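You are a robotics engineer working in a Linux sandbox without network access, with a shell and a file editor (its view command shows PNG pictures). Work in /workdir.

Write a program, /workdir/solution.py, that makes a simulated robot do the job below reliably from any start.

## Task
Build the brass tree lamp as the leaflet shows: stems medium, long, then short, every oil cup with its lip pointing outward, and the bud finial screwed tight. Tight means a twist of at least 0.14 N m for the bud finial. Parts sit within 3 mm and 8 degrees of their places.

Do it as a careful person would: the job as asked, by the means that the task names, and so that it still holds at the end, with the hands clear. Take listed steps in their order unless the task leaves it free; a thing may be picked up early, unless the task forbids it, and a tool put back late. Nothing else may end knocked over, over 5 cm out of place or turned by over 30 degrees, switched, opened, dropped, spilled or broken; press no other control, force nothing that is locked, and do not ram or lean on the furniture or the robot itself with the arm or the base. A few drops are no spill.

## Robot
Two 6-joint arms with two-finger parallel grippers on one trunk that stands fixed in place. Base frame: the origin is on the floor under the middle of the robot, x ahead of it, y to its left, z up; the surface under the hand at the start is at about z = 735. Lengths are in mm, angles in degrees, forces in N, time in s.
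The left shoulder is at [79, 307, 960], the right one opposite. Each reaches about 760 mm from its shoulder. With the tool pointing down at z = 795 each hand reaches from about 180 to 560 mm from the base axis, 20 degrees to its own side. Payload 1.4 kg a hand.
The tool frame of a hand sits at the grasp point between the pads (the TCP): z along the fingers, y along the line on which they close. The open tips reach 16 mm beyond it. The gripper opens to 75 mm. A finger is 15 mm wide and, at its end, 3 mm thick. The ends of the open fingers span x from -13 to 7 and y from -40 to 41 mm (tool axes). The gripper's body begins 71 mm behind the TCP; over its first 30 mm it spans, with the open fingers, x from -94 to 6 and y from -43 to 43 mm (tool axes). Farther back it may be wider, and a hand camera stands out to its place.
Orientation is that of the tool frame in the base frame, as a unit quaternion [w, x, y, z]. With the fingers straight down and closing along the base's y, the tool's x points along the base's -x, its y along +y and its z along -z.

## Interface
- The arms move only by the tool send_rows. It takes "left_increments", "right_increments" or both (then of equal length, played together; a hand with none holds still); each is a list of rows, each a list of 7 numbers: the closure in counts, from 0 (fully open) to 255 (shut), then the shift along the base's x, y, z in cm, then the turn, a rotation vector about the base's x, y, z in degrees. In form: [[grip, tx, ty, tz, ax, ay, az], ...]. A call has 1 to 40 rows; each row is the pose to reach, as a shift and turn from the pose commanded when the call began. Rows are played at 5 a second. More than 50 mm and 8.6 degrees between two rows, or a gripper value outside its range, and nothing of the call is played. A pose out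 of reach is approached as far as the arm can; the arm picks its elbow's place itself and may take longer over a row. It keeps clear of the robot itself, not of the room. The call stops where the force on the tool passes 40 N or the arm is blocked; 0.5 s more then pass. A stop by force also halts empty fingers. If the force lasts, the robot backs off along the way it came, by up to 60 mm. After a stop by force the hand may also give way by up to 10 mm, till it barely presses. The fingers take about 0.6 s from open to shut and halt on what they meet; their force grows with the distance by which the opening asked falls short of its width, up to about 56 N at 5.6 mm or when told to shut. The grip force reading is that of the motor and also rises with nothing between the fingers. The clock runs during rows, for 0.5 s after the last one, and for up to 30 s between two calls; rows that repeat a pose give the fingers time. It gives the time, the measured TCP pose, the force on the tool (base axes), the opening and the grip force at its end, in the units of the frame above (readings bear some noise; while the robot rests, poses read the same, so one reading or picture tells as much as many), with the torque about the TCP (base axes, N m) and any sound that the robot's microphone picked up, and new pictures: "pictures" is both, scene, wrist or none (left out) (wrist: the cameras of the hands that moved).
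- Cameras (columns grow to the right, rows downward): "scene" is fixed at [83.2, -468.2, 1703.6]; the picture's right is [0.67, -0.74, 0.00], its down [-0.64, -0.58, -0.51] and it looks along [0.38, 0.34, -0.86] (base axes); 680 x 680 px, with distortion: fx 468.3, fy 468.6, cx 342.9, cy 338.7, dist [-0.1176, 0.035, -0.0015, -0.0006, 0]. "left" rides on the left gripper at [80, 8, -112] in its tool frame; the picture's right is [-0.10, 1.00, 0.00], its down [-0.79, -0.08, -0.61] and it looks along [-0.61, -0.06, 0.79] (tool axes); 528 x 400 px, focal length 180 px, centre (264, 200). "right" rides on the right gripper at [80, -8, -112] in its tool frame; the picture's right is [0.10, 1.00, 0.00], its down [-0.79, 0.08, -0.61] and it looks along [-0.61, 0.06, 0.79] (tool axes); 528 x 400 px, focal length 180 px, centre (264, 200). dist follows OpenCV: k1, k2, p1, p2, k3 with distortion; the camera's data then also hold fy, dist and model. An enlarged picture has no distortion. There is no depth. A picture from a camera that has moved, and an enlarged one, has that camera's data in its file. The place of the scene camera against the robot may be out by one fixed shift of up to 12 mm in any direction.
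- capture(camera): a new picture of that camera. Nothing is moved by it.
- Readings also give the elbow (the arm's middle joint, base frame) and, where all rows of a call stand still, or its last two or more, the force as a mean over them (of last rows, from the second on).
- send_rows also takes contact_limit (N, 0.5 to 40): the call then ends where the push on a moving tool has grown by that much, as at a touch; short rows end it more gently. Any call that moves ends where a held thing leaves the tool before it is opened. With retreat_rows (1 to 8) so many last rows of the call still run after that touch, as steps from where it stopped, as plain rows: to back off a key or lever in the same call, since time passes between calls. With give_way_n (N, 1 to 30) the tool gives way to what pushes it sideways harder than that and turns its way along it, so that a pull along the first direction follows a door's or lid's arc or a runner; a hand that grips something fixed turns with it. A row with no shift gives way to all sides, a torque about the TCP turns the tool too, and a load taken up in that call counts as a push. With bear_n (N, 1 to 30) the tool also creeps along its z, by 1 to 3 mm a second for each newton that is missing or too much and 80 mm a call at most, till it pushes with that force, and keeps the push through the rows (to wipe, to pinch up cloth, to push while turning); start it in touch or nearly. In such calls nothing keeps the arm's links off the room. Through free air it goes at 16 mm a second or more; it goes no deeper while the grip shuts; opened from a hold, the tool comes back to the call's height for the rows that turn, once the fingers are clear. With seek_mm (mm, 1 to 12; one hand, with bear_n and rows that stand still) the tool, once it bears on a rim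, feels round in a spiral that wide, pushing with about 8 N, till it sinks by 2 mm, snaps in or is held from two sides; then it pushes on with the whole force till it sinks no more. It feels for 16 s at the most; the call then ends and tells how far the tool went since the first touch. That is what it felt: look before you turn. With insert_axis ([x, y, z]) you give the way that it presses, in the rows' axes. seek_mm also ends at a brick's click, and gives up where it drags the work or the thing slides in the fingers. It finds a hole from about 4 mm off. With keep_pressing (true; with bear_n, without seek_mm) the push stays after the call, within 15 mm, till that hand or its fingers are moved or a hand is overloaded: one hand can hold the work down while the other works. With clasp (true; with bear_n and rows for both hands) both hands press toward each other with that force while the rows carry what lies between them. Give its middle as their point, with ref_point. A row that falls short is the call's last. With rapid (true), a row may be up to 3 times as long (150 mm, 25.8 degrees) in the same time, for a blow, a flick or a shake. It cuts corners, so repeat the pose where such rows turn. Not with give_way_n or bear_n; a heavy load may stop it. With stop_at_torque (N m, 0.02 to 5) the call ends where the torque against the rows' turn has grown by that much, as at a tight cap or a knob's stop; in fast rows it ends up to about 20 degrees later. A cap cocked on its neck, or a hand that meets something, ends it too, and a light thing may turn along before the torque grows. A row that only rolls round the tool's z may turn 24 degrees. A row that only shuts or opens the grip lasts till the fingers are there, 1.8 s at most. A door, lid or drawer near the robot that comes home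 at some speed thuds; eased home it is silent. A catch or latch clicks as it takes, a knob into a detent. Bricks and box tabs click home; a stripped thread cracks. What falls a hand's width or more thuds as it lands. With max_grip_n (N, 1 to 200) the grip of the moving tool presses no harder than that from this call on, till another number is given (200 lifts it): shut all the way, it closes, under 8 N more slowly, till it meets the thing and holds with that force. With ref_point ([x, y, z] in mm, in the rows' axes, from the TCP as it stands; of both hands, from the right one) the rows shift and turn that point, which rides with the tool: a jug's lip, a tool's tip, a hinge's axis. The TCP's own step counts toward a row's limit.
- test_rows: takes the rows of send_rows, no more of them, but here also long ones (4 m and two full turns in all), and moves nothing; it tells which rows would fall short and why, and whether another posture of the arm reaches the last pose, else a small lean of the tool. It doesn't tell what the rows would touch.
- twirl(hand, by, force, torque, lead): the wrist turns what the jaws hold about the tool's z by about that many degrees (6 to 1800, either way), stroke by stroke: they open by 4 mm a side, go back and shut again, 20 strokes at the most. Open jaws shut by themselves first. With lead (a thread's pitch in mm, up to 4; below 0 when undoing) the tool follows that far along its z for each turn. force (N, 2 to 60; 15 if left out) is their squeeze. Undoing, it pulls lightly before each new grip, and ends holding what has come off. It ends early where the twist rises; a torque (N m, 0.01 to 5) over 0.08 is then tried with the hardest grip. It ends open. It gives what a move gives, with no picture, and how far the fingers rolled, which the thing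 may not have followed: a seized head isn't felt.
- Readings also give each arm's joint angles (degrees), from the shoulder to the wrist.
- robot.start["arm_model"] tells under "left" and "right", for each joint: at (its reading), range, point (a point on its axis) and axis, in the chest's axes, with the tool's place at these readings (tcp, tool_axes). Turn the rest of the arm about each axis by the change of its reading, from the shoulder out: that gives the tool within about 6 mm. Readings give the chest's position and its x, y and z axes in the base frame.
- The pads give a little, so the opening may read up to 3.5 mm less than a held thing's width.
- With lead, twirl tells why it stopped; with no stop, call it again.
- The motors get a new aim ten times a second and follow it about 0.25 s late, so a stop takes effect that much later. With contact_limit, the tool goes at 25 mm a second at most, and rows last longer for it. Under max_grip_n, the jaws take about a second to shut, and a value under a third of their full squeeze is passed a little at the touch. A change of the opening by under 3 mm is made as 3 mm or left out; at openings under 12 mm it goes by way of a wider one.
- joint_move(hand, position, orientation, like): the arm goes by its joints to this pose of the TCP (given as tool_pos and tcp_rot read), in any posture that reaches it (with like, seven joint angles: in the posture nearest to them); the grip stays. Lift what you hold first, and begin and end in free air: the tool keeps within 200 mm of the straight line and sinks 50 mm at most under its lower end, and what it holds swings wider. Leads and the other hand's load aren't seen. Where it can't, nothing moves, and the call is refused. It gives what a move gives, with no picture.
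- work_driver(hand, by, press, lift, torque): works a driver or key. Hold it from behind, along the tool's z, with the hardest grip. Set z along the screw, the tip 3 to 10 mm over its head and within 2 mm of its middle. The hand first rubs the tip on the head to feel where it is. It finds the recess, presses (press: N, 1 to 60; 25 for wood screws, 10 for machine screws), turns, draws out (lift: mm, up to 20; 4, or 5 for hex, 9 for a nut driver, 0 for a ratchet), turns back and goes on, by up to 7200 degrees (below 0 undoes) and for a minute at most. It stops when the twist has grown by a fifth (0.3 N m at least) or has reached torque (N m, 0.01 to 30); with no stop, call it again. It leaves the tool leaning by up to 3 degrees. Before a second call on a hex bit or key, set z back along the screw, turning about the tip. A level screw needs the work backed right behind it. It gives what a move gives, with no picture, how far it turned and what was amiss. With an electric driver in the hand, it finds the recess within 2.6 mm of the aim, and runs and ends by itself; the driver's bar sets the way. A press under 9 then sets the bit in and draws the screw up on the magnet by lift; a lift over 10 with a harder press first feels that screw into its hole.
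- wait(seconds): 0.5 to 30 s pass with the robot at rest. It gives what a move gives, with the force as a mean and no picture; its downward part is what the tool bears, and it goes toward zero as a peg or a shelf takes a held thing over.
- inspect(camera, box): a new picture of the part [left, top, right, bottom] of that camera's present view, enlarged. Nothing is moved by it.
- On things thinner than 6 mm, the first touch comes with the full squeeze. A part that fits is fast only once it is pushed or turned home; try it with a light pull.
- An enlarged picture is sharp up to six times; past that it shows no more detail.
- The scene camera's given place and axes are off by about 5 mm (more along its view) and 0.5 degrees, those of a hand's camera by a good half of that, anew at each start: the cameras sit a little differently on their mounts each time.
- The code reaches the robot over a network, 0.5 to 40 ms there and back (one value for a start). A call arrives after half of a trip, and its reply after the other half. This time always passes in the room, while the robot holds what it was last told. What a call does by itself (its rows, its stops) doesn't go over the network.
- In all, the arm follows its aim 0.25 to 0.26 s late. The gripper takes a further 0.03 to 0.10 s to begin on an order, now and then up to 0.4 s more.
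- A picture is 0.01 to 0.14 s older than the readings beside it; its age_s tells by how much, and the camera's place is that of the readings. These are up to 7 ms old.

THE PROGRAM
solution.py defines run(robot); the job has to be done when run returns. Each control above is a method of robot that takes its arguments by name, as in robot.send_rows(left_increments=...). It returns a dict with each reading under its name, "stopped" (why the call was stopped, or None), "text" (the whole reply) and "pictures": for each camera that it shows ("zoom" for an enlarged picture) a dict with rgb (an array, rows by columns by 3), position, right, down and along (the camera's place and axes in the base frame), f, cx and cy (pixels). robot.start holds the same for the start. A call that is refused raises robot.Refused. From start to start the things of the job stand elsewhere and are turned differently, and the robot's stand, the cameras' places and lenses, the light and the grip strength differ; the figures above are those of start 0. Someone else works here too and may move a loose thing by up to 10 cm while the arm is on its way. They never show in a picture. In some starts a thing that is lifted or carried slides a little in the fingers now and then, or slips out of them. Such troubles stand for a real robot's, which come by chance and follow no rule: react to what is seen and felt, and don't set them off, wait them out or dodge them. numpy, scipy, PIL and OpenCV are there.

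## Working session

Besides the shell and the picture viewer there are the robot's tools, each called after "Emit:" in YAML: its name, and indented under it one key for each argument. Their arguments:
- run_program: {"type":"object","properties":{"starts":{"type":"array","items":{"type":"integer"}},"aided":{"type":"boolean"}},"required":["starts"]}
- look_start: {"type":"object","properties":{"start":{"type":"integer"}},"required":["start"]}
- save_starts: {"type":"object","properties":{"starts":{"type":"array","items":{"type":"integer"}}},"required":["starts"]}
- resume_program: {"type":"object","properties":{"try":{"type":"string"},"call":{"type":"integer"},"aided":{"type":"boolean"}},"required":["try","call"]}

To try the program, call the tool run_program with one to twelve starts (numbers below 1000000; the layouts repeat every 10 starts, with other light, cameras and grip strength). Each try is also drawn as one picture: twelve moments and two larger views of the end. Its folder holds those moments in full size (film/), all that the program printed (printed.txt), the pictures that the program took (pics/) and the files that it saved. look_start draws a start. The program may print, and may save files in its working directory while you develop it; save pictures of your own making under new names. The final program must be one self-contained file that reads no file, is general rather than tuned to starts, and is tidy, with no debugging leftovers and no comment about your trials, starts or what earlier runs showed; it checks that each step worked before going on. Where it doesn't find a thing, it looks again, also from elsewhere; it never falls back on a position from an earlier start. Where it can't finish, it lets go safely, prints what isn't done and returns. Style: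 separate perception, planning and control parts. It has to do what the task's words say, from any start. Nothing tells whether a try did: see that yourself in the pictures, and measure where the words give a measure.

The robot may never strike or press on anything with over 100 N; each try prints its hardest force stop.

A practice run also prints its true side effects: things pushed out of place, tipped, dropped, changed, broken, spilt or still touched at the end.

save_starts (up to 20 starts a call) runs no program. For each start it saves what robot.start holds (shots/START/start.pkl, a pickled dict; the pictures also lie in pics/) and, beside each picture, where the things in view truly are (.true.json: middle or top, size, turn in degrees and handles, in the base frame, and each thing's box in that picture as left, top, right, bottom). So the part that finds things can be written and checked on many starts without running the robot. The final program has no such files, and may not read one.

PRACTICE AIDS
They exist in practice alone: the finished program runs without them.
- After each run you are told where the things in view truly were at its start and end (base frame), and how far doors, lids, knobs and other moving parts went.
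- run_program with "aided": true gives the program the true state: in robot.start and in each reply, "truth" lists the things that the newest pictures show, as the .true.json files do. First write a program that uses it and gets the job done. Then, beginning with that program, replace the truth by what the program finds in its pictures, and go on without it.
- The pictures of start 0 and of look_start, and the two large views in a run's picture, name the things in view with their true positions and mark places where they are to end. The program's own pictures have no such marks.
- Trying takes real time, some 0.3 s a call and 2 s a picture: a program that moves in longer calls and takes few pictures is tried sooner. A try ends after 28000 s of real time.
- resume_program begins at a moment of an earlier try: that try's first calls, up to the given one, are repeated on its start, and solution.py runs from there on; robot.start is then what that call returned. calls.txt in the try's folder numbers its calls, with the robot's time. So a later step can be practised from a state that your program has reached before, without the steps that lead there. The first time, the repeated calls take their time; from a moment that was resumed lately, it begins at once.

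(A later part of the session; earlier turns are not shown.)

```bash
cd /workdir && cat dev/src/a_geometry.py dev/src/b_models.py
```

```text
"""Builds the brass tree lamp.

The arm nearer to the lamp foot (the builder) fits every part. The other arm (the helper)
brings the parts that the builder cannot reach and lends its camera as a side view.
Lengths are in mm, angles in degrees; a pose is a 4 x 4 matrix in the base frame.
"""
import copy
import functools
import heapq
import itertools

import cv2
import numpy as np
from scipy.optimize import least_squares, linear_sum_assignment
from scipy.spatial import ConvexHull
from scipy.spatial.distance import cdist
from scipy.spatial.transform import Rotation

cv2.setNumThreads(1)

# ======================================================================================
# Geometry
# ======================================================================================

UP = np.array([0.0, 0.0, 1.0])


def shift(x, y=None, z=None):
    """Pose of a pure shift, given as one vector or three numbers (arrays give many poses)."""
    vector = np.asarray(x, float) if y is None else np.stack(np.broadcast_arrays(x, y, z), -1)
    pose = np.tile(np.eye(4), vector.shape[:-1] + (1, 1))
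    pose[..., :3, 3] = vector
    return pose


def turn(axis, angle):
    """Pose of a pure turn about "x", "y" or "z" (an array of angles gives many poses)."""
    i, j = {"x": (1, 2), "y": (2, 0), "z": (0, 1)}[axis]
    angle = np.radians(angle)
    pose = np.tile(np.eye(4), np.shape(angle) + (1, 1))
    pose[..., i, i] = pose[..., j, j] = np.cos(angle)
    pose[..., j, i] = np.sin(angle)
    pose[..., i, j] = -np.sin(angle)
    return pose


def turn_about(point, angle):
    """Pose of a turn about the upright line through the point."""
    return shift(point) @ turn("z", angle) @ shift(-point)


def make_pose(rotation, position):
    pose = shift(position)
    pose[:3, :3] = rotation
    return pose


def invert(pose):
    return np.linalg.inv(pose)


def apply(pose, points):
    return points @ np.swapaxes(pose[..., :3, :3], -1, -2) + pose[..., None, :3, 3]


def nudge(pose, twist):
    """The pose turned about its own origin by twist[:3] and shifted by twist[3:]."""
    rotation = Rotation.from_rotvec(twist[:3], degrees=True).as_matrix()
    return make_pose(rotation @ pose[:3, :3], pose[:3, 3] + twist[3:])


def twist_between(start, end):
    """The twist that nudges start onto end."""
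    rotation = Rotation.from_matrix(end[..., :3, :3] @ np.swapaxes(start[..., :3, :3], -1, -2))
    return np.concatenate([rotation.as_rotvec(degrees=True), end[..., :3, 3] - start[..., :3, 3]], -1)


def norm(vector):
    return np.linalg.norm(vector, axis=-1)


def wrap(angle, period=360.0):
    return (angle + period / 2) % period - period / 2


def bearing(vector):
    return np.degrees(np.arctan2(vector[..., 1], vector[..., 0]))


def heading(angle):
    return turn("z", angle)[..., :3, 0]


def angle_between(a, b):
    return np.degrees(np.arctan2(norm(np.cross(a, b)), np.sum(a * b, -1)))


def tilt_of(pose):
    return angle_between(pose[..., :3, 2], UP)


def aligned(pose, axis):
    """The pose turned the shortest way till its z lies along the axis."""
    normal = np.cross(pose[:3, 2], axis)
    angle = angle_between(pose[:3, 2], axis)
    return nudge(pose, np.r_[normal / max(norm(normal), 1e-9) * angle, 0, 0, 0])


def tool_attitude(azimuth, pitch):
    """Fingers leaning by pitch from straight down toward the azimuth, closing level."""
    return turn("z", azimuth) @ turn("y", 180.0 - np.asarray(pitch))


def ring(radius, height, count=48):
    return radius * heading(np.arange(count) * 360.0 / count) + height * UP


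def box(xs, ys, zs):
    return np.array(list(itertools.product(xs, ys, zs)), float)


def lathe(profile, count=48):
    """Convex pieces of the solid that a (radius, height) profile sweeps round z."""
    runs = [list(profile[:2])]
    for radius, height in profile[2:]:
        (r0, h0), (r1, h1) = runs[-1][-2:]
        if (r1 - r0) * (height - h1) < (h1 - h0) * (radius - r1):
            runs.append([(r1, h1)])
        runs[-1].append((radius, height))
    return [np.vstack([ring(r, h, count) for r, h in run]) for run in runs]


def strip(stations, low, high):
    """Flat convex piece along x, from (x, half width) stations."""
    return np.vstack([box([x], [-half, half], [low, high]) for x, half in stations])


def thinned(points, spacing):
    return points[np.unique(np.round(points / spacing), axis=0, return_index=True)[1]]


def clustered(points, cell=24.0, size=40):
    """The points in compact groups of equal size, as one array."""
    labels = np.unique(np.floor(points / cell), axis=0, return_inverse=True)[1].ravel()
    groups = [points[labels == label] for label in np.unique(labels)]
    return np.array([np.resize(group[i:i + size], (size, 3))
                     for group in groups for i in range(0, len(group), size)]).reshape(-1, size, 3)


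class Convex:
    """A convex solid, for distances, lines of sight and points spread over its surface."""

    def __init__(self, corners):
        self.corners = corners
        self.hull = ConvexHull(corners)
        self.planes = thinned(self.hull.equations, np.array([0.01, 0.01, 0.01, 0.1]))

    def distance(self, points):
        """A lower bound of the distance from outside; negative inside."""
        heights = self.planes[:, :3] @ points.reshape(-1, 3).T + self.planes[:, 3:]
        return heights.max(0).reshape(points.shape[:-1])

    def hides(self, origin, points, margin=0.0):
        """Which of the points have the solid between them and the origin."""
        rate = (points - origin) @ self.planes[:, :3].T
        room = margin - self.planes[:, 3] - self.planes[:, :3] @ origin
        reach = room / np.where(np.abs(rate) < 1e-9, 1e-9, rate)
        enters = np.where(rate < 0, reach, 0).max(1)
        leaves = np.where(rate >= 0, reach, 1).min(1)
        return enters < np.minimum(leaves, 1)

    def surface(self, spacing):
        points = []
        for a, b, c in self.corners[self.hull.simplices]:
            count = int(max(norm(a - b), norm(b - c), norm(c - a)) / spacing) + 2
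            u, v = np.triu_indices(count)
            points.append(a + np.outer(count - 1 - v, b - a) / (count - 1) + np.outer(u, c - a) / (count - 1))
        return thinned(np.vstack([self.corners] + points), spacing)


class Shell:
    """The convex solids of one rigid thing, with a few points on their surfaces."""

    def __init__(self, pieces):
        self.solids = [Convex(piece) for piece in pieces]
        self.points = thinned(np.vstack([solid.surface(35.0) for solid in self.solids]), 1.0)
        self.middle = (self.points.max(0) + self.points.min(0)) / 2
        self.radius = norm(self.points - self.middle).max()


# ======================================================================================
# Models of the kit and of the robot
# ======================================================================================

TABLE_Z = 735.0
BOARD_Z = 747.0
WORK_BOARD = (228.0, 388.0)
PARTS_BOARD = (228.0, 346.5)
PEGS = [(85, 160), (85, -30), (85, -95), (85, -160)]
COLLAR_HEIGHT = 40.0
ROD_HEIGHT = 233.0
SOCKET_FLOOR = 5.0
THREAD_PITCH = 1.2
THREAD_LEAD_IN = 5.3
SOCKET_RIM = 11.0


class Kind:
    """One kind of part. Its frame has the origin in the middle of its underside, z up.

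    core: the round convex pieces that the fingers may touch; extras: those they may not.
    folds: its symmetry about z (0 for round). tilts: the ways in which it comes to rest.
    """

    def __init__(self, name, core, grip_height, grip_width, tilts, extras=(), folds=0,
                 reversible=False, reach=0.0):
        self.name, self.core, self.pieces, self.tilts = name, core, core + list(extras), tilts
        self.grip_height, self.grip_width = grip_height, grip_width
        self.folds, self.reversible, self.reach = folds, reversible, reach
        self.corners = np.vstack(self.pieces)
        self.height = self.corners[:, 2].max()
        self.middle = np.array([0.0, 0.0, self.height / 2])
        self.radius = norm(self.corners - self.middle).max()
        self.flip = shift(self.middle) @ turn("y", 180.0) @ shift(-self.middle)
        self.points = self._surface(self.pieces)
        self.clusters = clustered(self.points)
        self.shell = Shell([piece[::6] if len(piece) >= 96 else piece for piece in self.pieces])
        self.extra_clusters = clustered(self._surface(extras)) if extras else self.clusters[:0]

    def equals(self, pose):
        """The poses in which the part looks the same as in this one."""
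        poses = pose @ turn("z", np.arange(0, 360, 360 / self.folds if self.folds else 5.0))
        return np.concatenate([poses, poses @ self.flip]) if self.reversible else poses

    @staticmethod
    def _surface(pieces):
        coarse = [Convex(piece[::3] if len(piece) >= 96 else piece) for piece in pieces]
        return thinned(np.vstack([solid.surface(5.0) for solid in coarse]), 5.0)


def stem_kind(name, height, half_profile):
    half = [(13.4, 0), (14.3, 1.2), (12.9, 4), (11.6, 4.5)] + half_profile
    profile = half + [(r, height - h) for r, h in half[-2::-1]]
    return Kind(name, lathe(profile), height / 2, 2 * half[-1][0], (0, 90), reversible=True)


def crown_kind(name, arms, reach):
    hub = lathe([(13.5, 0), (13.5, 21.3), (14.6, 22.4), (13.5, 24)])
    socket = lathe([(15.5, 0), (15.5, SOCKET_RIM)])[0] + [reach, 0, 0]
    arm = strip([(12, 3.8), (reach / 2, 6.1), (reach - 13, 3.2)], 0.8, 5.6)
    extras = [apply(turn("z", k * 360.0 / arms), piece) for k in range(arms) for piece in (arm, socket)]
    return Kind(name, hub, 19.0, 27.0, (0,), extras, folds=arms, reach=reach)


MEDIUM = stem_kind("medium stem", 44, [(12.8, 9), (15.4, 13), (17.5, 17), (18.4, 19.8), (18.6, 22)])
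LONG = stem_kind("long stem", 60, [(12.6, 12), (13.9, 18), (15.2, 24), (15.7, 30)])
SHORT = stem_kind("short stem", 28, [(12.6, 7.5), (14.5, 10), (15.9, 12), (16.3, 14)])
LOWER_CROWN = crown_kind("four-armed crown", 4, 80.0)
UPPER_CROWN = crown_kind("three-armed crown", 3, 56.0)
CUP = Kind("oil cup",
           lathe([(10.3, 0), (11.3, 1), (11.3, 7.5), (18.1, 11.4), (21.1, 16.3), (21.1, 22.5), (21.6, 24)]),
           20.0, 41.0, (0, 53, 180), [strip([(19, 8), (32.5, 1.3)], 20.6, 24)], folds=1)
CUP_TOP = [ring(21.3, 24), strip([(19, 8), (32.5, 1.3)], 24, 24)]
WICK = np.vstack([np.linspace((5, 0, 16), (19, 0, 23.5), 10), np.linspace((21, 0, 24), (31, 0, 24.5), 7)])
FINIAL = Kind("bud finial",
              lathe([(13.2, 0), (13.9, 1.5), (13.2, 2.8), (13.2, 13), (13.9, 14.3), (13.2, 16), (8, 16.1),
                     (11.6, 21), (13.3, 27), (11.2, 34), (5.7, 43), (0.5, 52)]),
              16.0, 27.0, (0, 90, 120))
FOOT = Kind("lamp foot",
            lathe([(73, 0), (73, 4.4), (65, 9.4), (58, 15), (48, 18.5), (36, 22), (26, 27.5), (18, 34.5),
                   (20.5, 36.5), (20.5, COLLAR_HEIGHT), (3.8, COLLAR_HEIGHT + 0.01),
                   (3.8, ROD_HEIGHT - 1), (2.9, ROD_HEIGHT)], 96),
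            0.0, 0.0, (0,))
STACK = [MEDIUM, LOWER_CROWN, LONG, UPPER_CROWN, SHORT, FINIAL]
KIT = [CUP] * 7 + STACK
CROWN_YAW = {LOWER_CROWN: 45.0, UPPER_CROWN: 0.0}

MAX_OPENING = 75.0
UPPER_ARM, FOREARM, WRIST_LINK, FOREARM_BEND = 264.0, 252.24, 74.0, 13.76
WRIST_TO_TCP = np.array([44.0, 0.0, 166.3])
JOINT_LOW = np.array([-140.0, -88.0, 22.0, -88.0, -88.0, -118.0])
JOINT_HIGH = np.array([140.0, 118.0, 172.0, 88.0, 88.0, 118.0])


FINGER_SECTIONS = [box((-4, 6.3), (0, 2.6), [15.2]), box((-13.4, 6.2), (0, 4.6), [6]),
                   box((-27, 6.4), (0.7, 6.7), [-9.2]), box((-56.4, 6.4), (3.6, 17), [-35]),
                   box((-80, 6.4), (3.6, 25), [-52]), box((-94, 6.4), (3.6, 25), [-64])]
FINGER_PIECES = [np.vstack(FINGER_SECTIONS[first:last]) for first, last in ((0, 3), (2, 4), (3, 6))]
HAND_PIECES = [box((-94, 8), (-44, 44), (-95, -64)),
               np.vstack([ring(32, z, 8) + [-44, 0, 0] for z in (-90, -200)]),
               box((-92, -70), (-22, 22), (-112, -90))]
CAMERA_PIECES = [box((-15, 80), (-6, 6), (-130, -118)),
                 np.vstack([box([x], (-22, 22), [z]) for x, z in ((76, -122), (92, -103), (107, -118), (91, -137))])]
FINGER, HAND, CAMERA = Shell(FINGER_PIECES), Shell(HAND_PIECES), Shell(CAMERA_PIECES)
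WRIST = Shell([box((-105, 35), (-40, 40), (-45, 39)), box((-43, 43), (-43, 43), (-117, -40))])
LOWER_ARM = Shell([box((-56, 42), (-44, 44), (-FOREARM, 0))])


def finger_poses(opening):
    """Both fingers in the tool frame; the second is the mirror image of the first."""
    return [np.diag([1.0, side, 1.0, 1.0]) @ shift(0.0, np.asarray(opening) / 2, 0.0) for side in (1, -1)]


def hand_shells(tool, opening):
    return [(tool, HAND), (tool, CAMERA)] + [(tool @ finger, FINGER) for finger in finger_poses(opening)]


def link_poses(joints):
    """Poses of forearm, wrist and tool in the shoulder's frame."""
    q = np.moveaxis(np.asarray(joints, float), -1, 0)
    elbow = turn("z", q[0]) @ shift(20, 0, 0) @ turn("y", q[1]) @ shift(0, 0, UPPER_ARM)
    forearm = elbow @ turn("y", q[2] - FOREARM_BEND) @ shift(0, 0, FOREARM)
    wrist = forearm @ turn("y", q[3] + FOREARM_BEND) @ shift(0, 0, WRIST_LINK)
    return forearm, wrist, wrist @ turn("x", q[4]) @ turn("z", q[5]) @ shift(WRIST_TO_TCP)


def solve_joints(tool):
    """Elbow-up joints for tool poses in the shoulder's frame; NaN where out of reach."""
    wrist = tool[..., :3, 3] - tool[..., :3, :3] @ WRIST_TO_TCP
    yaw = bearing(wrist)
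    axes = turn("z", -yaw) @ tool
    pitch = np.arctan2(axes[..., 0, 2], axes[..., 2, 2]) % (2 * np.pi)
    out = norm(wrist[..., :2]) - 20 - WRIST_LINK * np.sin(pitch)
    high = wrist[..., 2] - WRIST_LINK * np.cos(pitch)
    cosine = (out ** 2 + high ** 2 - UPPER_ARM ** 2 - FOREARM ** 2) / (2 * UPPER_ARM * FOREARM)
    bend = np.arccos(np.where(np.abs(cosine) <= 1, cosine, np.nan))
    lean = np.arctan2(out, high) - np.arctan2(FOREARM * np.sin(bend), UPPER_ARM + FOREARM * cosine)
    elbow = bend + np.radians(FOREARM_BEND)
    rest = [lean, elbow, pitch - lean - elbow, -np.arcsin(axes[..., 1, 2].clip(-1, 1)),
            np.arctan2(axes[..., 1, 0], axes[..., 1, 1])]
    return np.stack([yaw, *np.degrees(rest)], -1)


class ArmModel:
    """Kinematics of one arm, with the errors that lie between its readings and the truth."""

    ERROR_SPREAD = np.array([0.6, 1.0, 2.0, 25, 25, 10] + [2.0] * 6 + [0.3] * 3 + [1.0] * 3)

    def __init__(self, shoulder, mount):
        self.shoulder, self.mount = shift(shoulder), mount
        self.sightings = []
        self.errors = np.zeros(18)
        self._use(self.errors)

    def _use(self, errors):
        self.base = nudge(self.shoulder, errors[:6])
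        self.offsets = errors[6:12]
        self.flange = nudge(np.eye(4), errors[12:])

    def read_joints(self, read_pose):
        return solve_joints(invert(self.shoulder) @ read_pose)

    def read_pose(self, joints):
        return self.shoulder @ link_poses(joints)[2]

    def links(self, joints):
        forearm, wrist, tool = link_poses(joints + self.offsets)
        return self.base @ forearm, self.base @ wrist, self.base @ tool @ self.flange

    def tool(self, joints):
        return self.links(joints)[2]

    def camera(self, joints):
        return self.tool(joints) @ self.mount

    def shells(self, joints, opening):
        forearm, wrist, tool = self.links(joints)
        return hand_shells(tool, opening) + [(wrist, WRIST), (forearm, LOWER_ARM)]

    def joints_for(self, tool):
        return solve_joints(invert(self.base) @ tool @ invert(self.flange)) - self.offsets

    @staticmethod
    def leeway(joints):
        """Degrees left to the nearest joint limit; negative where out of reach."""
        return np.nan_to_num(np.minimum(joints - JOINT_LOW, JOINT_HIGH - joints).min(-1), nan=-90.0)

    def learn(self, joints, camera, covariance):
        """Takes in one measured camera pose and fits the errors to all of them."""
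        covariance = covariance + np.diag([0.12] * 3 + [0.7] * 3) ** 2
        self.sightings.append((joints, camera, np.linalg.cholesky(np.linalg.inv(covariance)).T))
        all_joints, cameras, weights = (np.array(column) for column in zip(*self.sightings))

        def misfit(scaled):
            self._use(scaled * self.ERROR_SPREAD)
            return np.r_[scaled, (weights @ twist_between(self.camera(all_joints), cameras)[..., None]).ravel()]

        best = least_squares(misfit, self.errors / self.ERROR_SPREAD, loss="soft_l1", f_scale=3.0,
                             ftol=1e-3, max_nfev=20)
        self.errors = best.x * self.ERROR_SPREAD
        self._use(self.errors)
```

```bash
cd /workdir && cat dev/src/c_vision.py
```

```text
# ======================================================================================
# Perception: fitting outlines of known shapes to pictures
# ======================================================================================

FIXED = (0.0,) * 6


class Body:
    """Something with an uncertain pose. spread: its doubt in degrees about, and mm along, x, y, z."""

    def __init__(self, pieces, pose, spread=FIXED, colour="brass", kind=None):
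        self.pieces, self.pose, self.spread = pieces, pose, spread
        self.colour, self.kind = colour, kind
        self.covariance = None
        self.match = 0.0

    @classmethod
    def of(cls, kind, pose, spread=FIXED):
        return cls(kind.pieces, pose, spread, kind=kind)

    @property
    def middle(self):
        return self.pose[:3, :3] @ self.kind.middle + self.pose[:3, 3]

    @property
    def points(self):
        return apply(self.pose, self.kind.points)


def colour_map(rgb, colour):
    """How much each pixel looks like brass, a green board, a light rim, a white wick or the dark gripper."""
    r, g, b = np.moveaxis(cv2.GaussianBlur(rgb, (0, 0), 0.7).astype(np.float32), 2, 0)
    if colour == "green":
        return np.clip((g - (r + b) / 2) / (g + 8) / 0.2, -0.5, 1.5)
    if colour == "light":
        return np.log(r + g + 30) * 1.2
    if colour == "white":
        return np.clip((b / (np.maximum(r, g) + 8) - 0.35) / 0.4, 0, 1)
    if colour == "dark":
        return np.clip(2.6 - np.log(np.maximum(g, b) + 10) / 2, 0, 1) * 2
    yellow = np.clip(((np.minimum(1.15 * r, g) - b) / (g + 8) - 0.14) / 0.4, 0, 1)
    glare = np.clip((np.minimum(r, g + 10) - 205) / 40, 0, 1)
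    return np.minimum(yellow + glare, 1)


class Picture:
    """A pinhole picture.

    eye: the Body that holds its camera's pose; screens: (pose, Shell) of the robot's parts that may
    hide things; ledges: the solids of the room that may.
    """

    def __init__(self, rgb, focal, centre, eye, screens=(), ledges=()):
        self.rgb, self.focal, self.centre = rgb, focal, np.asarray(centre, float)
        self.eye, self.ledges = eye, ledges
        self.screens = [(invert(pose) @ eye.pose, shell) for pose, shell in screens]
        self.size = np.array(rgb.shape[1::-1])
        self._maps = {}

    def loosened(self, doubt):
        """The same picture with a camera of its own, which a fit may shift by about that much."""
        picture = copy.copy(self)
        picture.eye = Body([], self.eye.pose, (0, 0, 0) + (doubt,) * 3)
        return picture

    def map(self, colour):
        if colour not in self._maps:
            self._maps[colour] = colour_map(self.rgb, colour)
        return self._maps[colour]

    def local(self, points):
        return (points - self.eye.pose[:3, 3]) @ self.eye.pose[:3, :3]

    def project(self, points):
        local = self.local(points)
        return self.centre + self.focal * local[..., :2] / np.maximum(local[..., 2:], 1.0), local[..., 2]

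    def on_plane(self, pixels, z):
        """Where the rays through the pixels meet the level plane at z."""
        pixels = np.asarray(pixels, float)
        rays = np.concatenate([(pixels - self.centre) / self.focal, np.ones_like(pixels[..., :1])], -1)
        rays, origin = rays @ self.eye.pose[:3, :3].T, self.eye.pose[:3, 3]
        return origin + rays * (z - origin[2]) / np.minimum(rays[..., 2:], -1e-3)

    def pixels_per_mm(self, point):
        return self.focal / max(self.local(point)[2], 20.0)

    def shows(self, points):
        pixels, depth = self.project(points)
        seen = (depth > 15) & ((pixels > 3) & (pixels < self.size - 4)).all(-1)
        local = self.local(points)
        for camera, shell in self.screens:
            for solid in shell.solids:
                seen[seen] = ~solid.hides(camera[:3, 3], apply(camera, local[seen]), margin=0.8)
        for solid in self.ledges:
            seen[seen] = ~solid.hides(self.eye.pose[:3, 3], points[seen])
        return seen

    def clear_view(self, body, clutter):
        """The share of the part that is in view and apart from the clutter."""
        points = body.points[::4]
        return np.mean(self.shows(points) & (self.sample(self.mask(clutter), self.project(points)[0])[:, 0] == 0))

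    def screened(self):
        """The mask of the pixels at the rim and of those that the robot itself may cover."""
        mask = self.mask([Body([solid.corners for solid in shell.solids], self.eye.pose @ invert(camera))
                          for camera, shell in self.screens])
        return cv2.rectangle(mask, (0, 0), tuple(int(side) - 1 for side in self.size), 1, 1)

    @staticmethod
    def sample(image, pixels):
        grid = pixels.astype(np.float32).reshape(len(pixels), -1, 2)
        return cv2.remap(image, grid, None, cv2.INTER_LINEAR, borderMode=cv2.BORDER_REPLICATE)

    def hulls(self, body):
        """For each convex piece: the points, pixels and depths of its outline's corners."""
        for piece in body.pieces:
            points = apply(body.pose, piece)
            pixels, depth = self.project(points)
            if depth.min() > 10 and (pixels.max(0) > 0).all() and (pixels.min(0) < self.size).all():
                order = cv2.convexHull(pixels.astype(np.float32), returnPoints=False)[:, 0]
                yield points[order], pixels[order], depth[order]

    def mask(self, bodies):
        mask = np.zeros(self.rgb.shape[:2], np.uint8)
        for body in bodies:
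            for _, pixels, _ in self.hulls(body):
                cv2.fillConvexPoly(mask, np.round(pixels * 16).astype(np.int32), 1, shift=4)
        return mask

    def outline(self, body, clutter=None, step=3.0):
        """Points, pixels and outward normals along the visible outline, where it is clear of the clutter mask."""
        rows = [np.zeros((0, 7))]
        mask = np.zeros(self.rgb.shape[:2], np.uint8) if clutter is None else clutter.copy()
        for points, pixels, depth in self.hulls(body):
            cv2.fillConvexPoly(mask, np.round(pixels * 16).astype(np.int32), 1, shift=4)
            sides = np.roll(pixels, -1, 0) - pixels
            lengths = norm(sides) + 1e-9
            ends = np.cumsum(lengths)
            along = np.arange(step / 2, ends[-1], step)
            i = np.searchsorted(ends, along)
            j = (i + 1) % len(pixels)
            share = 1 - (ends[i] - along) / lengths[i]
            blend = (share * depth[i] / (share * depth[i] + (1 - share) * depth[j]))[:, None]
            rows.append(np.hstack([points[i] * (1 - blend) + points[j] * blend,
                                   pixels[i] + share[:, None] * sides[i],
                                   sides[i][:, ::-1] * [1, -1] / lengths[i, None]]))
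        rows = np.vstack(rows)
        rows = rows[((rows[:, 3:5] > 3) & (rows[:, 3:5] < self.size - 4)).all(1)]
        u, v = np.round(rows[:, 3:5] + 2 * rows[:, 5:]).astype(int).T
        rows = rows[mask[v, u] == 0]
        rows = rows[self.shows(rows[:, :3])]
        return rows[:, :3], rows[:, 3:5], rows[:, 5:]

    def edge_offsets(self, colour, pixels, normals, reach):
        """How far along each normal the colour ends, and how clear that edge is (0 to 1)."""
        steps = np.arange(-int(reach) - 2, int(reach) + 3)
        profile = self.sample(self.map(colour), pixels[:, None] + steps[:, None] * normals[:, None])
        drop = profile[:, :-4] - profile[:, 4:]
        best = np.argmax(drop * (1 - 0.6 * (steps[2:-2] / (reach + 1)) ** 2), 1)
        clarity = np.clip((drop[np.arange(len(best)), best] - 0.12) / 0.3, 0, 1)
        offsets = steps[2:-2][best].astype(float)
        half = 1.5 if self.focal < 250 else 2.0
        for _ in range(2):
            steps = offsets[:, None] + np.linspace(half, -half, 7)
            light = (self.sample(self.rgb, pixels[:, None] + steps[..., None] * normals[:, None]) / 16.0) ** 2
            contrast = np.maximum.accumulate(norm(light - light[:, :1]), 1)
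            offsets += (((contrast.sum(1) / (contrast[:, -1] + 1) - 0.5) / 6 - 0.5) * 2 * half).clip(-0.7, 0.7)
        return offsets, clarity


def looks_into(picture, cup):
    return angle_between(picture.eye.pose[:3, 3] - cup.middle, cup.pose[:3, 2]) < 75


def edge_sources(picture, body, clutter):
    """The things whose outlines show for a body, each with the mask of where they do not."""
    yield body, clutter
    if body.kind is CUP and looks_into(picture, body):
        wall = cv2.erode(picture.mask([body]), np.ones((3, 3), np.uint8))
        yield Body(CUP_TOP, body.pose, colour="light"), clutter | (1 - wall)


def edge_equations(picture, body, clutter, reach):
    """Measured edge offsets of a body, with their rates of change under twists of body and camera."""
    points, pixels, normals = picture.outline(body, clutter)
    if len(points) == 0:
        return None
    offsets, clarity = picture.edge_offsets(body.colour, pixels, normals, reach)
    rate = np.c_[picture.focal * normals, -((pixels - picture.centre) * normals).sum(1)]
    rate = rate / picture.local(points)[:, 2:] @ picture.eye.pose[:3, :3].T
    rates = [np.c_[np.radians(np.cross(points - item.pose[:3, 3], rate)), rate] for item in (body, picture.eye)]
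    return offsets, clarity, rates[0], -rates[1]


def fit(pictures, bodies, reaches, clutter=()):
    """Moves the bodies and cameras, within their spreads, till the outlines lie on the edges.

    reaches: how far to look for edges in each round, in pixels. Each body's match becomes
    the share of its visible outline that then lies on an edge.
    """
    items = list(dict.fromkeys([*bodies, *(picture.eye for picture in pictures)]))
    slots = {item: slice(6 * i, 6 * i + 6) for i, item in enumerate(items)}
    priors = [item.pose for item in items]
    stiffness = np.maximum(np.concatenate([item.spread for item in items]), 1e-3) ** -2.0
    still = {picture: picture.mask(clutter) for picture in pictures}
    for body in bodies:
        body.match = 0.0
    for reach in reaches:
        blocks = []
        for picture, (index, body) in itertools.product(pictures, enumerate(bodies)):
            others = [other for other in bodies if other is not body and other.colour == "brass"]
            for source, hidden in edge_sources(picture, body, still[picture] | picture.mask(others)):
                found = edge_equations(picture, source, hidden, reach)
                if found is not None:
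                    rates = np.zeros((len(found[0]), len(stiffness)))
                    rates[:, slots[body]], rates[:, slots[picture.eye]] = found[2:]
                    blocks.append((*found[:2], rates, np.full(len(rates), index), np.full(len(rates), source is body)))
        if not blocks:
            return
        offsets, clarity, rates, owners, outer = (np.concatenate(column) for column in zip(*blocks))
        drift = np.concatenate([twist_between(prior, item.pose) for prior, item in zip(priors, items)])
        scale, change = max(0.7, reach / 4), np.zeros(len(stiffness))
        for _ in range(5):
            weights = clarity / (scale ** 2 + (offsets - rates @ change) ** 2) / 4
            information = rates.T @ (rates * weights[:, None]) + np.diag(stiffness)
            change = np.linalg.solve(information, rates.T @ (weights * offsets) - stiffness * drift)
        for item in items:
            item.pose = nudge(item.pose, change[slots[item]])
    on_edge = (clarity > 0.3) * np.clip(2.2 - np.abs(offsets - rates @ change), 0, 1)
    covariance = np.linalg.inv(information)
    for item in items:
        item.covariance = covariance[slots[item], slots[item]]
    for index, body in enumerate(bodies):
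        own = owners == index
        body.match = min(on_edge[own].sum() / (np.where(outer[own], 1.0, 0.5).sum() + 5), 0.97)


def image_shift(picture, body, radius, clutter=()):
    """The shift across the view, up to radius mm, that best lays the body's outline on the picture's edges."""
    outlines = [(source.colour, *picture.outline(source, hidden))
                for source, hidden in edge_sources(picture, body, picture.mask(clutter))]
    points = outlines[0][1]
    if len(points) < 10:
        return np.zeros(3)
    scale = picture.pixels_per_mm(points.mean(0))
    step, every = max(1.0, radius * scale / 20), len(points) // 150 + 1
    shifts, score = box(np.arange(-20, 21), np.arange(-20, 21), [0])[:, :2] * step, 0
    for colour, _, pixels, normals in (outline for outline in outlines if len(outline[1])):
        image = cv2.GaussianBlur(picture.map(colour), (0, 0), step * 0.6)
        inner, outer = (picture.sample(image, shifts[:, None] + (pixels + side * step * normals)[::every])
                        for side in (-1, 1))
        score = score + (inner - outer).clip(-0.6, 0.6).sum(1)
    score *= 1 - 0.25 * (norm(shifts) / (radius * scale + 1)) ** 2
    return picture.eye.pose[:3, :2] @ shifts[np.argmax(score)] / scale


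def best_turn(pictures, body, clutter=()):
    """The turn about its own axis that best lays the lip or the arms of a part on brass, and a wick on white."""
    angles = wrap(np.arange(0, 360 / body.kind.folds, 4.0), 360 / body.kind.folds)
    poses = body.pose @ turn("z", angles)
    score = -np.abs(angles) / 2000

    def evidence(picture, colour, points, hiding):
        pixels = picture.project(apply(poses, points))[0]
        seen = picture.shows(apply(poses, points).reshape(-1, 3)).reshape(len(angles), -1)
        seen &= picture.sample(picture.mask(hiding), pixels) == 0
        return ((picture.sample(picture.map(colour), pixels) - 0.3) * seen).mean(1)

    for picture in pictures:
        extras = body.kind.extra_clusters.reshape(-1, 3)[::3]
        score += evidence(picture, "brass", extras, [Body(body.kind.core, body.pose), *clutter])
        if body.kind is CUP and looks_into(picture, body):
            middle, left, right = (evidence(picture, "white", WICK + [0, y, 0], []) for y in (0, 3.8, -3.8))
            score += middle - np.maximum(left, right)
    return turn("z", angles[np.argmax(score)])


def track(picture, body, radius, clutter=(), any_turn=False):
    """Fits one body that is known to within radius mm."""
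    way = image_shift(picture, body, radius, clutter)
    ray = body.middle + way - picture.eye.pose[:3, 3]
    stiff = ray / np.square(body.spread[3:])
    body.pose = shift(way - ray * (stiff @ way) / (stiff @ ray)) @ body.pose
    if any_turn and body.kind.folds:
        if body.kind is CUP:
            fit([picture], [body], (10, 6, 4), clutter)
        body.pose = body.pose @ best_turn([picture], body, clutter)
    fit([picture], [body], (12, 8, 6, 4, 3, 3), clutter)


def measured(picture, body, radius, spread, clutter=(), any_turn=False):
    """A copy of the part, fitted to the picture; it may lie up to radius mm from where it is thought to be."""
    copies = []
    for way, share in [(np.zeros(3), 1.0)] + [(way, 0.4) for way in ring(radius * 0.6, 0, 5)]:
        copied = Body.of(body.kind, shift(way) @ body.pose, spread)
        track(picture, copied, radius * share, clutter, any_turn)
        copied.match *= min(1.0, brass_share([picture], copied) / 0.7)
        copies.append(copied)
        if copied.match > 0.7:
            break
    best = max(copies, key=lambda copied: copied.match + 0.04 * (copied is copies[0]))
    if not body.kind.folds:
        best.pose = make_pose(aligned(body.pose, best.pose[:3, 2])[:3, :3], best.pose[:3, 3])
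    return best


def find_mount(picture, opening):
    """Fits the picture's camera, given in the tool frame, to the fingers that it shows."""
    tips, roots = (Body([apply(finger, piece) for finger in finger_poses(opening) for piece in pieces],
                        np.eye(4), colour="dark") for pieces in (FINGER_PIECES[:2], FINGER_PIECES[2:]))
    picture.eye.pose = shift(-image_shift(picture, tips, 9.0, [roots])) @ picture.eye.pose
    fit([picture], [tips], (12, 8, 6, 4, 3, 3), [roots])
    return tips.match


def board_body(size, pose, spread=FIXED):
    return Body([box((-size[0] / 2, size[0] / 2), (-size[1] / 2, size[1] / 2), [0])], pose, spread, "green")


def find_board(picture, size, near_y):
    """Looks for a green board of that size in the table's half round near_y; gives its rough pose."""
    cell = 4.0
    xs, ys = np.arange(150, 850, cell), np.arange(near_y - 450, near_y + 450, cell)
    ground = box(xs, ys, [BOARD_Z])
    pixels = picture.project(ground)[0].reshape(len(xs), len(ys), 2)
    green = picture.sample(picture.map("green"), pixels)
    seen = picture.shows(ground).reshape(green.shape)
    brass = picture.sample(picture.map("brass"), pixels) > 0.6
    evidence = (np.clip((green - 0.6) * 4, -1, 1) * (seen & ~brass)).astype(np.float32)
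    half = int(max(size) / 2 / cell) + 12
    offsets = box(np.arange(-half, half + 1), np.arange(-half, half + 1), [0]) * cell
    evidence = cv2.copyMakeBorder(evidence, half, half, half, half, cv2.BORDER_CONSTANT, value=0)
    best = (-np.inf,)
    for yaw in np.arange(-21, 22, 3.0):
        outside = (np.abs(apply(turn("z", -yaw), offsets)[:, :2]) - np.divide(size, 2)).max(1)
        template = np.select([outside < 0, outside < 25], [1, -1], 0).reshape(2 * half + 1, -1)
        _, score, _, (j, i) = cv2.minMaxLoc(cv2.matchTemplate(evidence, template.astype(np.float32), cv2.TM_CCORR))
        best = max(best, (score * cell ** 2 / np.prod(size), xs[i], ys[j], yaw))
    score, x, y, yaw = best
    return shift(x, y, BOARD_Z) @ turn("z", yaw) if score > 0.35 else None


def board_shift(picture, body, radius):
    """The level shift, up to radius mm, that best lays the lowest ring of a round body on brass."""
    steps = np.arange(-radius, radius + 1, 5.0)
    shifts, size = box(steps, steps, [0]), body.kind.corners[:, 0].max()
    inner, outer = (picture.sample(picture.map("brass"), picture.project(
        shifts[:, None] + apply(body.pose, ring(size + gap, 5, 24)))[0]).mean(1) for gap in (-8, 8))
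    return shifts[np.argmax(inner - outer)]


def resting_attitudes(kind, tilt):
    """The attitudes in which to look for a part that rests at this tilt."""
    for azimuth in np.arange(0, 180 if kind.reversible else 360, 22.5) if tilt % 180 else [0]:
        step = 45 if tilt % 180 else 7.5 if kind.reach else 15
        for roll in np.arange(0, 360 / kind.folds, step) if kind.folds else [0]:
            yield turn("z", azimuth) @ turn("y", tilt) @ turn("z", roll)


def resting_spread(pose, height_doubt=0.8):
    if tilt_of(pose) < 5:
        return 0.3, 0.3, 10, 8, 8, height_doubt
    return ((3, 3) if tilt_of(pose) > 165 else (10, 10)) + (10, 8, 8, height_doubt + 0.7)


class Blob:
    """A patch of brass pixels. unseen: the mask of the picture's pixels that tell nothing."""

    def __init__(self, picture, mask, unseen):
        self.picture, self.mask, self.unseen = picture, mask, unseen
        self.pixels = np.argwhere(mask)[:, ::-1]
        self.centre = self.pixels.mean(0)
        self.spot = picture.on_plane(self.centre, BOARD_Z + 8)
        self.scale = picture.pixels_per_mm(self.spot)
        self.area = len(self.pixels) / self.scale ** 2
        self.cut = np.count_nonzero(cv2.dilate(mask, np.ones((7, 7), np.uint8)) & unseen) / np.sqrt(len(self.pixels))

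    def covered(self, mask):
        return mask[self.pixels[:, 1], self.pixels[:, 0]].mean()

    def guesses(self, kind, tilt, support):
        """Poses in which such a part would look most like the blob, as (score, Body), the best first."""
        picture, zoom = self.picture, min(1.0, 0.9 / self.scale)
        half = int((kind.radius * 1.5 + 8) * self.scale * zoom)
        slack = int(np.ptp(self.pixels, axis=0).max() * zoom / 2)
        crop, size = np.c_[np.eye(2) * zoom, half + slack - self.centre * zoom], (2 * (half + slack),) * 2
        brass = cv2.warpAffine(self.mask.astype(np.float32), crop, size)
        seen = cv2.warpAffine(1 - 0.8 * self.unseen.astype(np.float32), crop, size, borderValue=0.2)
        canvas = Picture(np.zeros((2 * half, 2 * half), np.uint8), picture.focal * zoom,
                         (picture.centre - self.centre) * zoom + half, picture.eye)
        rim = np.ones((2 * int(4 * self.scale * zoom) + 1,) * 2, np.uint8)
        guesses, floor = [], support(self.spot)
        for attitude in resting_attitudes(kind, tilt):
            middle = attitude[:3, :3] @ kind.middle
            height = middle[2] - (kind.corners @ attitude[2, :3]).min()
            body = Body.of(kind, shift(picture.on_plane(self.centre, floor + height) - middle) @ attitude, resting_spread(attitude))
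            mask = canvas.mask([body])
            inside, whole, around = (cv2.matchTemplate(image, template.astype(np.float32), cv2.TM_CCORR) for image, template
                                     in ((brass, mask), (seen, mask), (brass, cv2.dilate(mask, rim) - mask)))
            _, score, _, place = cv2.minMaxLoc(inside / (whole + around + 0.15 * (brass.sum() - inside) + 1))
            pixel = self.centre + (np.array(place) - slack) / zoom
            height += support(picture.on_plane(pixel, BOARD_Z + height))
            body.pose = shift(picture.on_plane(pixel, height) - middle) @ attitude
            guesses.append((score, body))
        return sorted(guesses, key=lambda guess: -guess[0])


def brass_blobs(picture, unseen, explained, zone):
    """The blobs of a part's size that lie in the zone and that the explained bodies do not account for."""
    unseen = unseen | cv2.dilate(picture.mask(explained), np.ones((9, 9), np.uint8))
    brass = cv2.morphologyEx((picture.map("brass") > 0.45).astype(np.uint8), cv2.MORPH_CLOSE, np.ones((5, 5), np.uint8))
    brass = cv2.morphologyEx(brass & (1 - unseen), cv2.MORPH_OPEN, np.ones((3, 3), np.uint8))
    count, labels, stats, _ = cv2.connectedComponentsWithStats(brass)
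    blobs = [Blob(picture, (labels == label).astype(np.uint8), unseen)
             for label in range(1, count) if stats[label, cv2.CC_STAT_AREA] > 60]
    return [blob for blob in blobs if zone.distance(blob.spot) < 0 and 350 < blob.area < 14000
            and norm(blob.spot - picture.eye.pose[:3, 3]) < 500]


def brass_share(pictures, body):
    """The share of the body's visible bulk that looks like brass."""
    inner = body.middle + (body.points - body.middle) * (1.0 if body.kind.reach else 0.7)
    values = []
    for picture in pictures:
        points = inner[picture.shows(inner)]
        if len(points):
            values.extend(picture.sample(picture.map("brass"), picture.project(points)[0])[:, 0] > 0.4)
    return np.mean(values) if values else 0.0


def explain_blob(pictures, blob, kinds, known, support):
    """The parts that could explain a blob, fitted to all the pictures; the best match first."""
    guesses = []
    for kind, tilt in [(kind, tilt) for kind in kinds for tilt in kind.tilts]:
        plain, slanting = max([score for score, _ in guesses], default=0), bool(tilt % 180)
        if blob.area > (1400 if kind.reach else 0) and not (kind.folds and slanting and plain > 0.93):
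            guesses += blob.guesses(kind, tilt, support)[:(1, 2, 2, 5)[2 * slanting + bool(kind.folds)]]
    top = max([score for score, _ in guesses], default=0)
    bodies = [body for score, body in guesses if score > max(top - 0.2, 0.45)]
    for body in bodies:
        views = [picture.loosened(1.2) for picture in pictures if picture.shows(body.points[::8]).any()]
        fit(views, [body], (10, 6, 4), known)
        if body.kind is CUP:
            body.pose = body.pose @ best_turn(views, body, known)
        fit(views, [body], (4, 3, 2), known)
        body.match *= min(1.0, brass_share(views, body) / 0.8) * blob.covered(blob.picture.mask([body])) ** 0.15
        body.match -= 0.09 * (tilt_of(body.pose) > 12)
    return sorted((body for body in bodies if body.match > 0.45), key=lambda body: -body.match)


def find_parts(pictures, wanted, known, ignored, support, zone):
    """Finds loose parts.

    wanted: their kinds, one entry for each part; known: brass that is accounted for; ignored: Bodies whose
    pixels do not count; support(point): the height of the surface there; zone: the Convex that parts lie in.
    """
    unseen = {picture: picture.mask(ignored) | picture.screened() for picture in pictures}
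    findings = []
    for _ in range(2 * len(wanted) + 4):
        explained = known + [bodies[0] for bodies in findings]
        blobs = [blob for picture in pictures for blob in brass_blobs(picture, unseen[picture], explained, zone)]
        if not blobs:
            break
        blob = max(blobs, key=lambda blob: np.sqrt(blob.scale) * blob.area ** 0.3 / (1 + 2 * blob.cut))
        bodies = explain_blob(pictures, blob, list(dict.fromkeys(wanted)), explained, support)
        if bodies and all(norm(bodies[0].middle - other[0].middle) > 22 for other in findings):
            findings.append(bodies)
        else:
            unseen[blob.picture] |= blob.mask
    options = [[next((body for body in bodies if body.kind is kind), None) for kind in wanted] for bodies in findings]
    matches = np.array([[body.match if body else 0 for body in row] for row in options]).reshape(-1, len(wanted))
    return [options[i][j] for i, j in zip(*linear_sum_assignment(-matches ** 2)) if matches[i, j] > 0.5]
```

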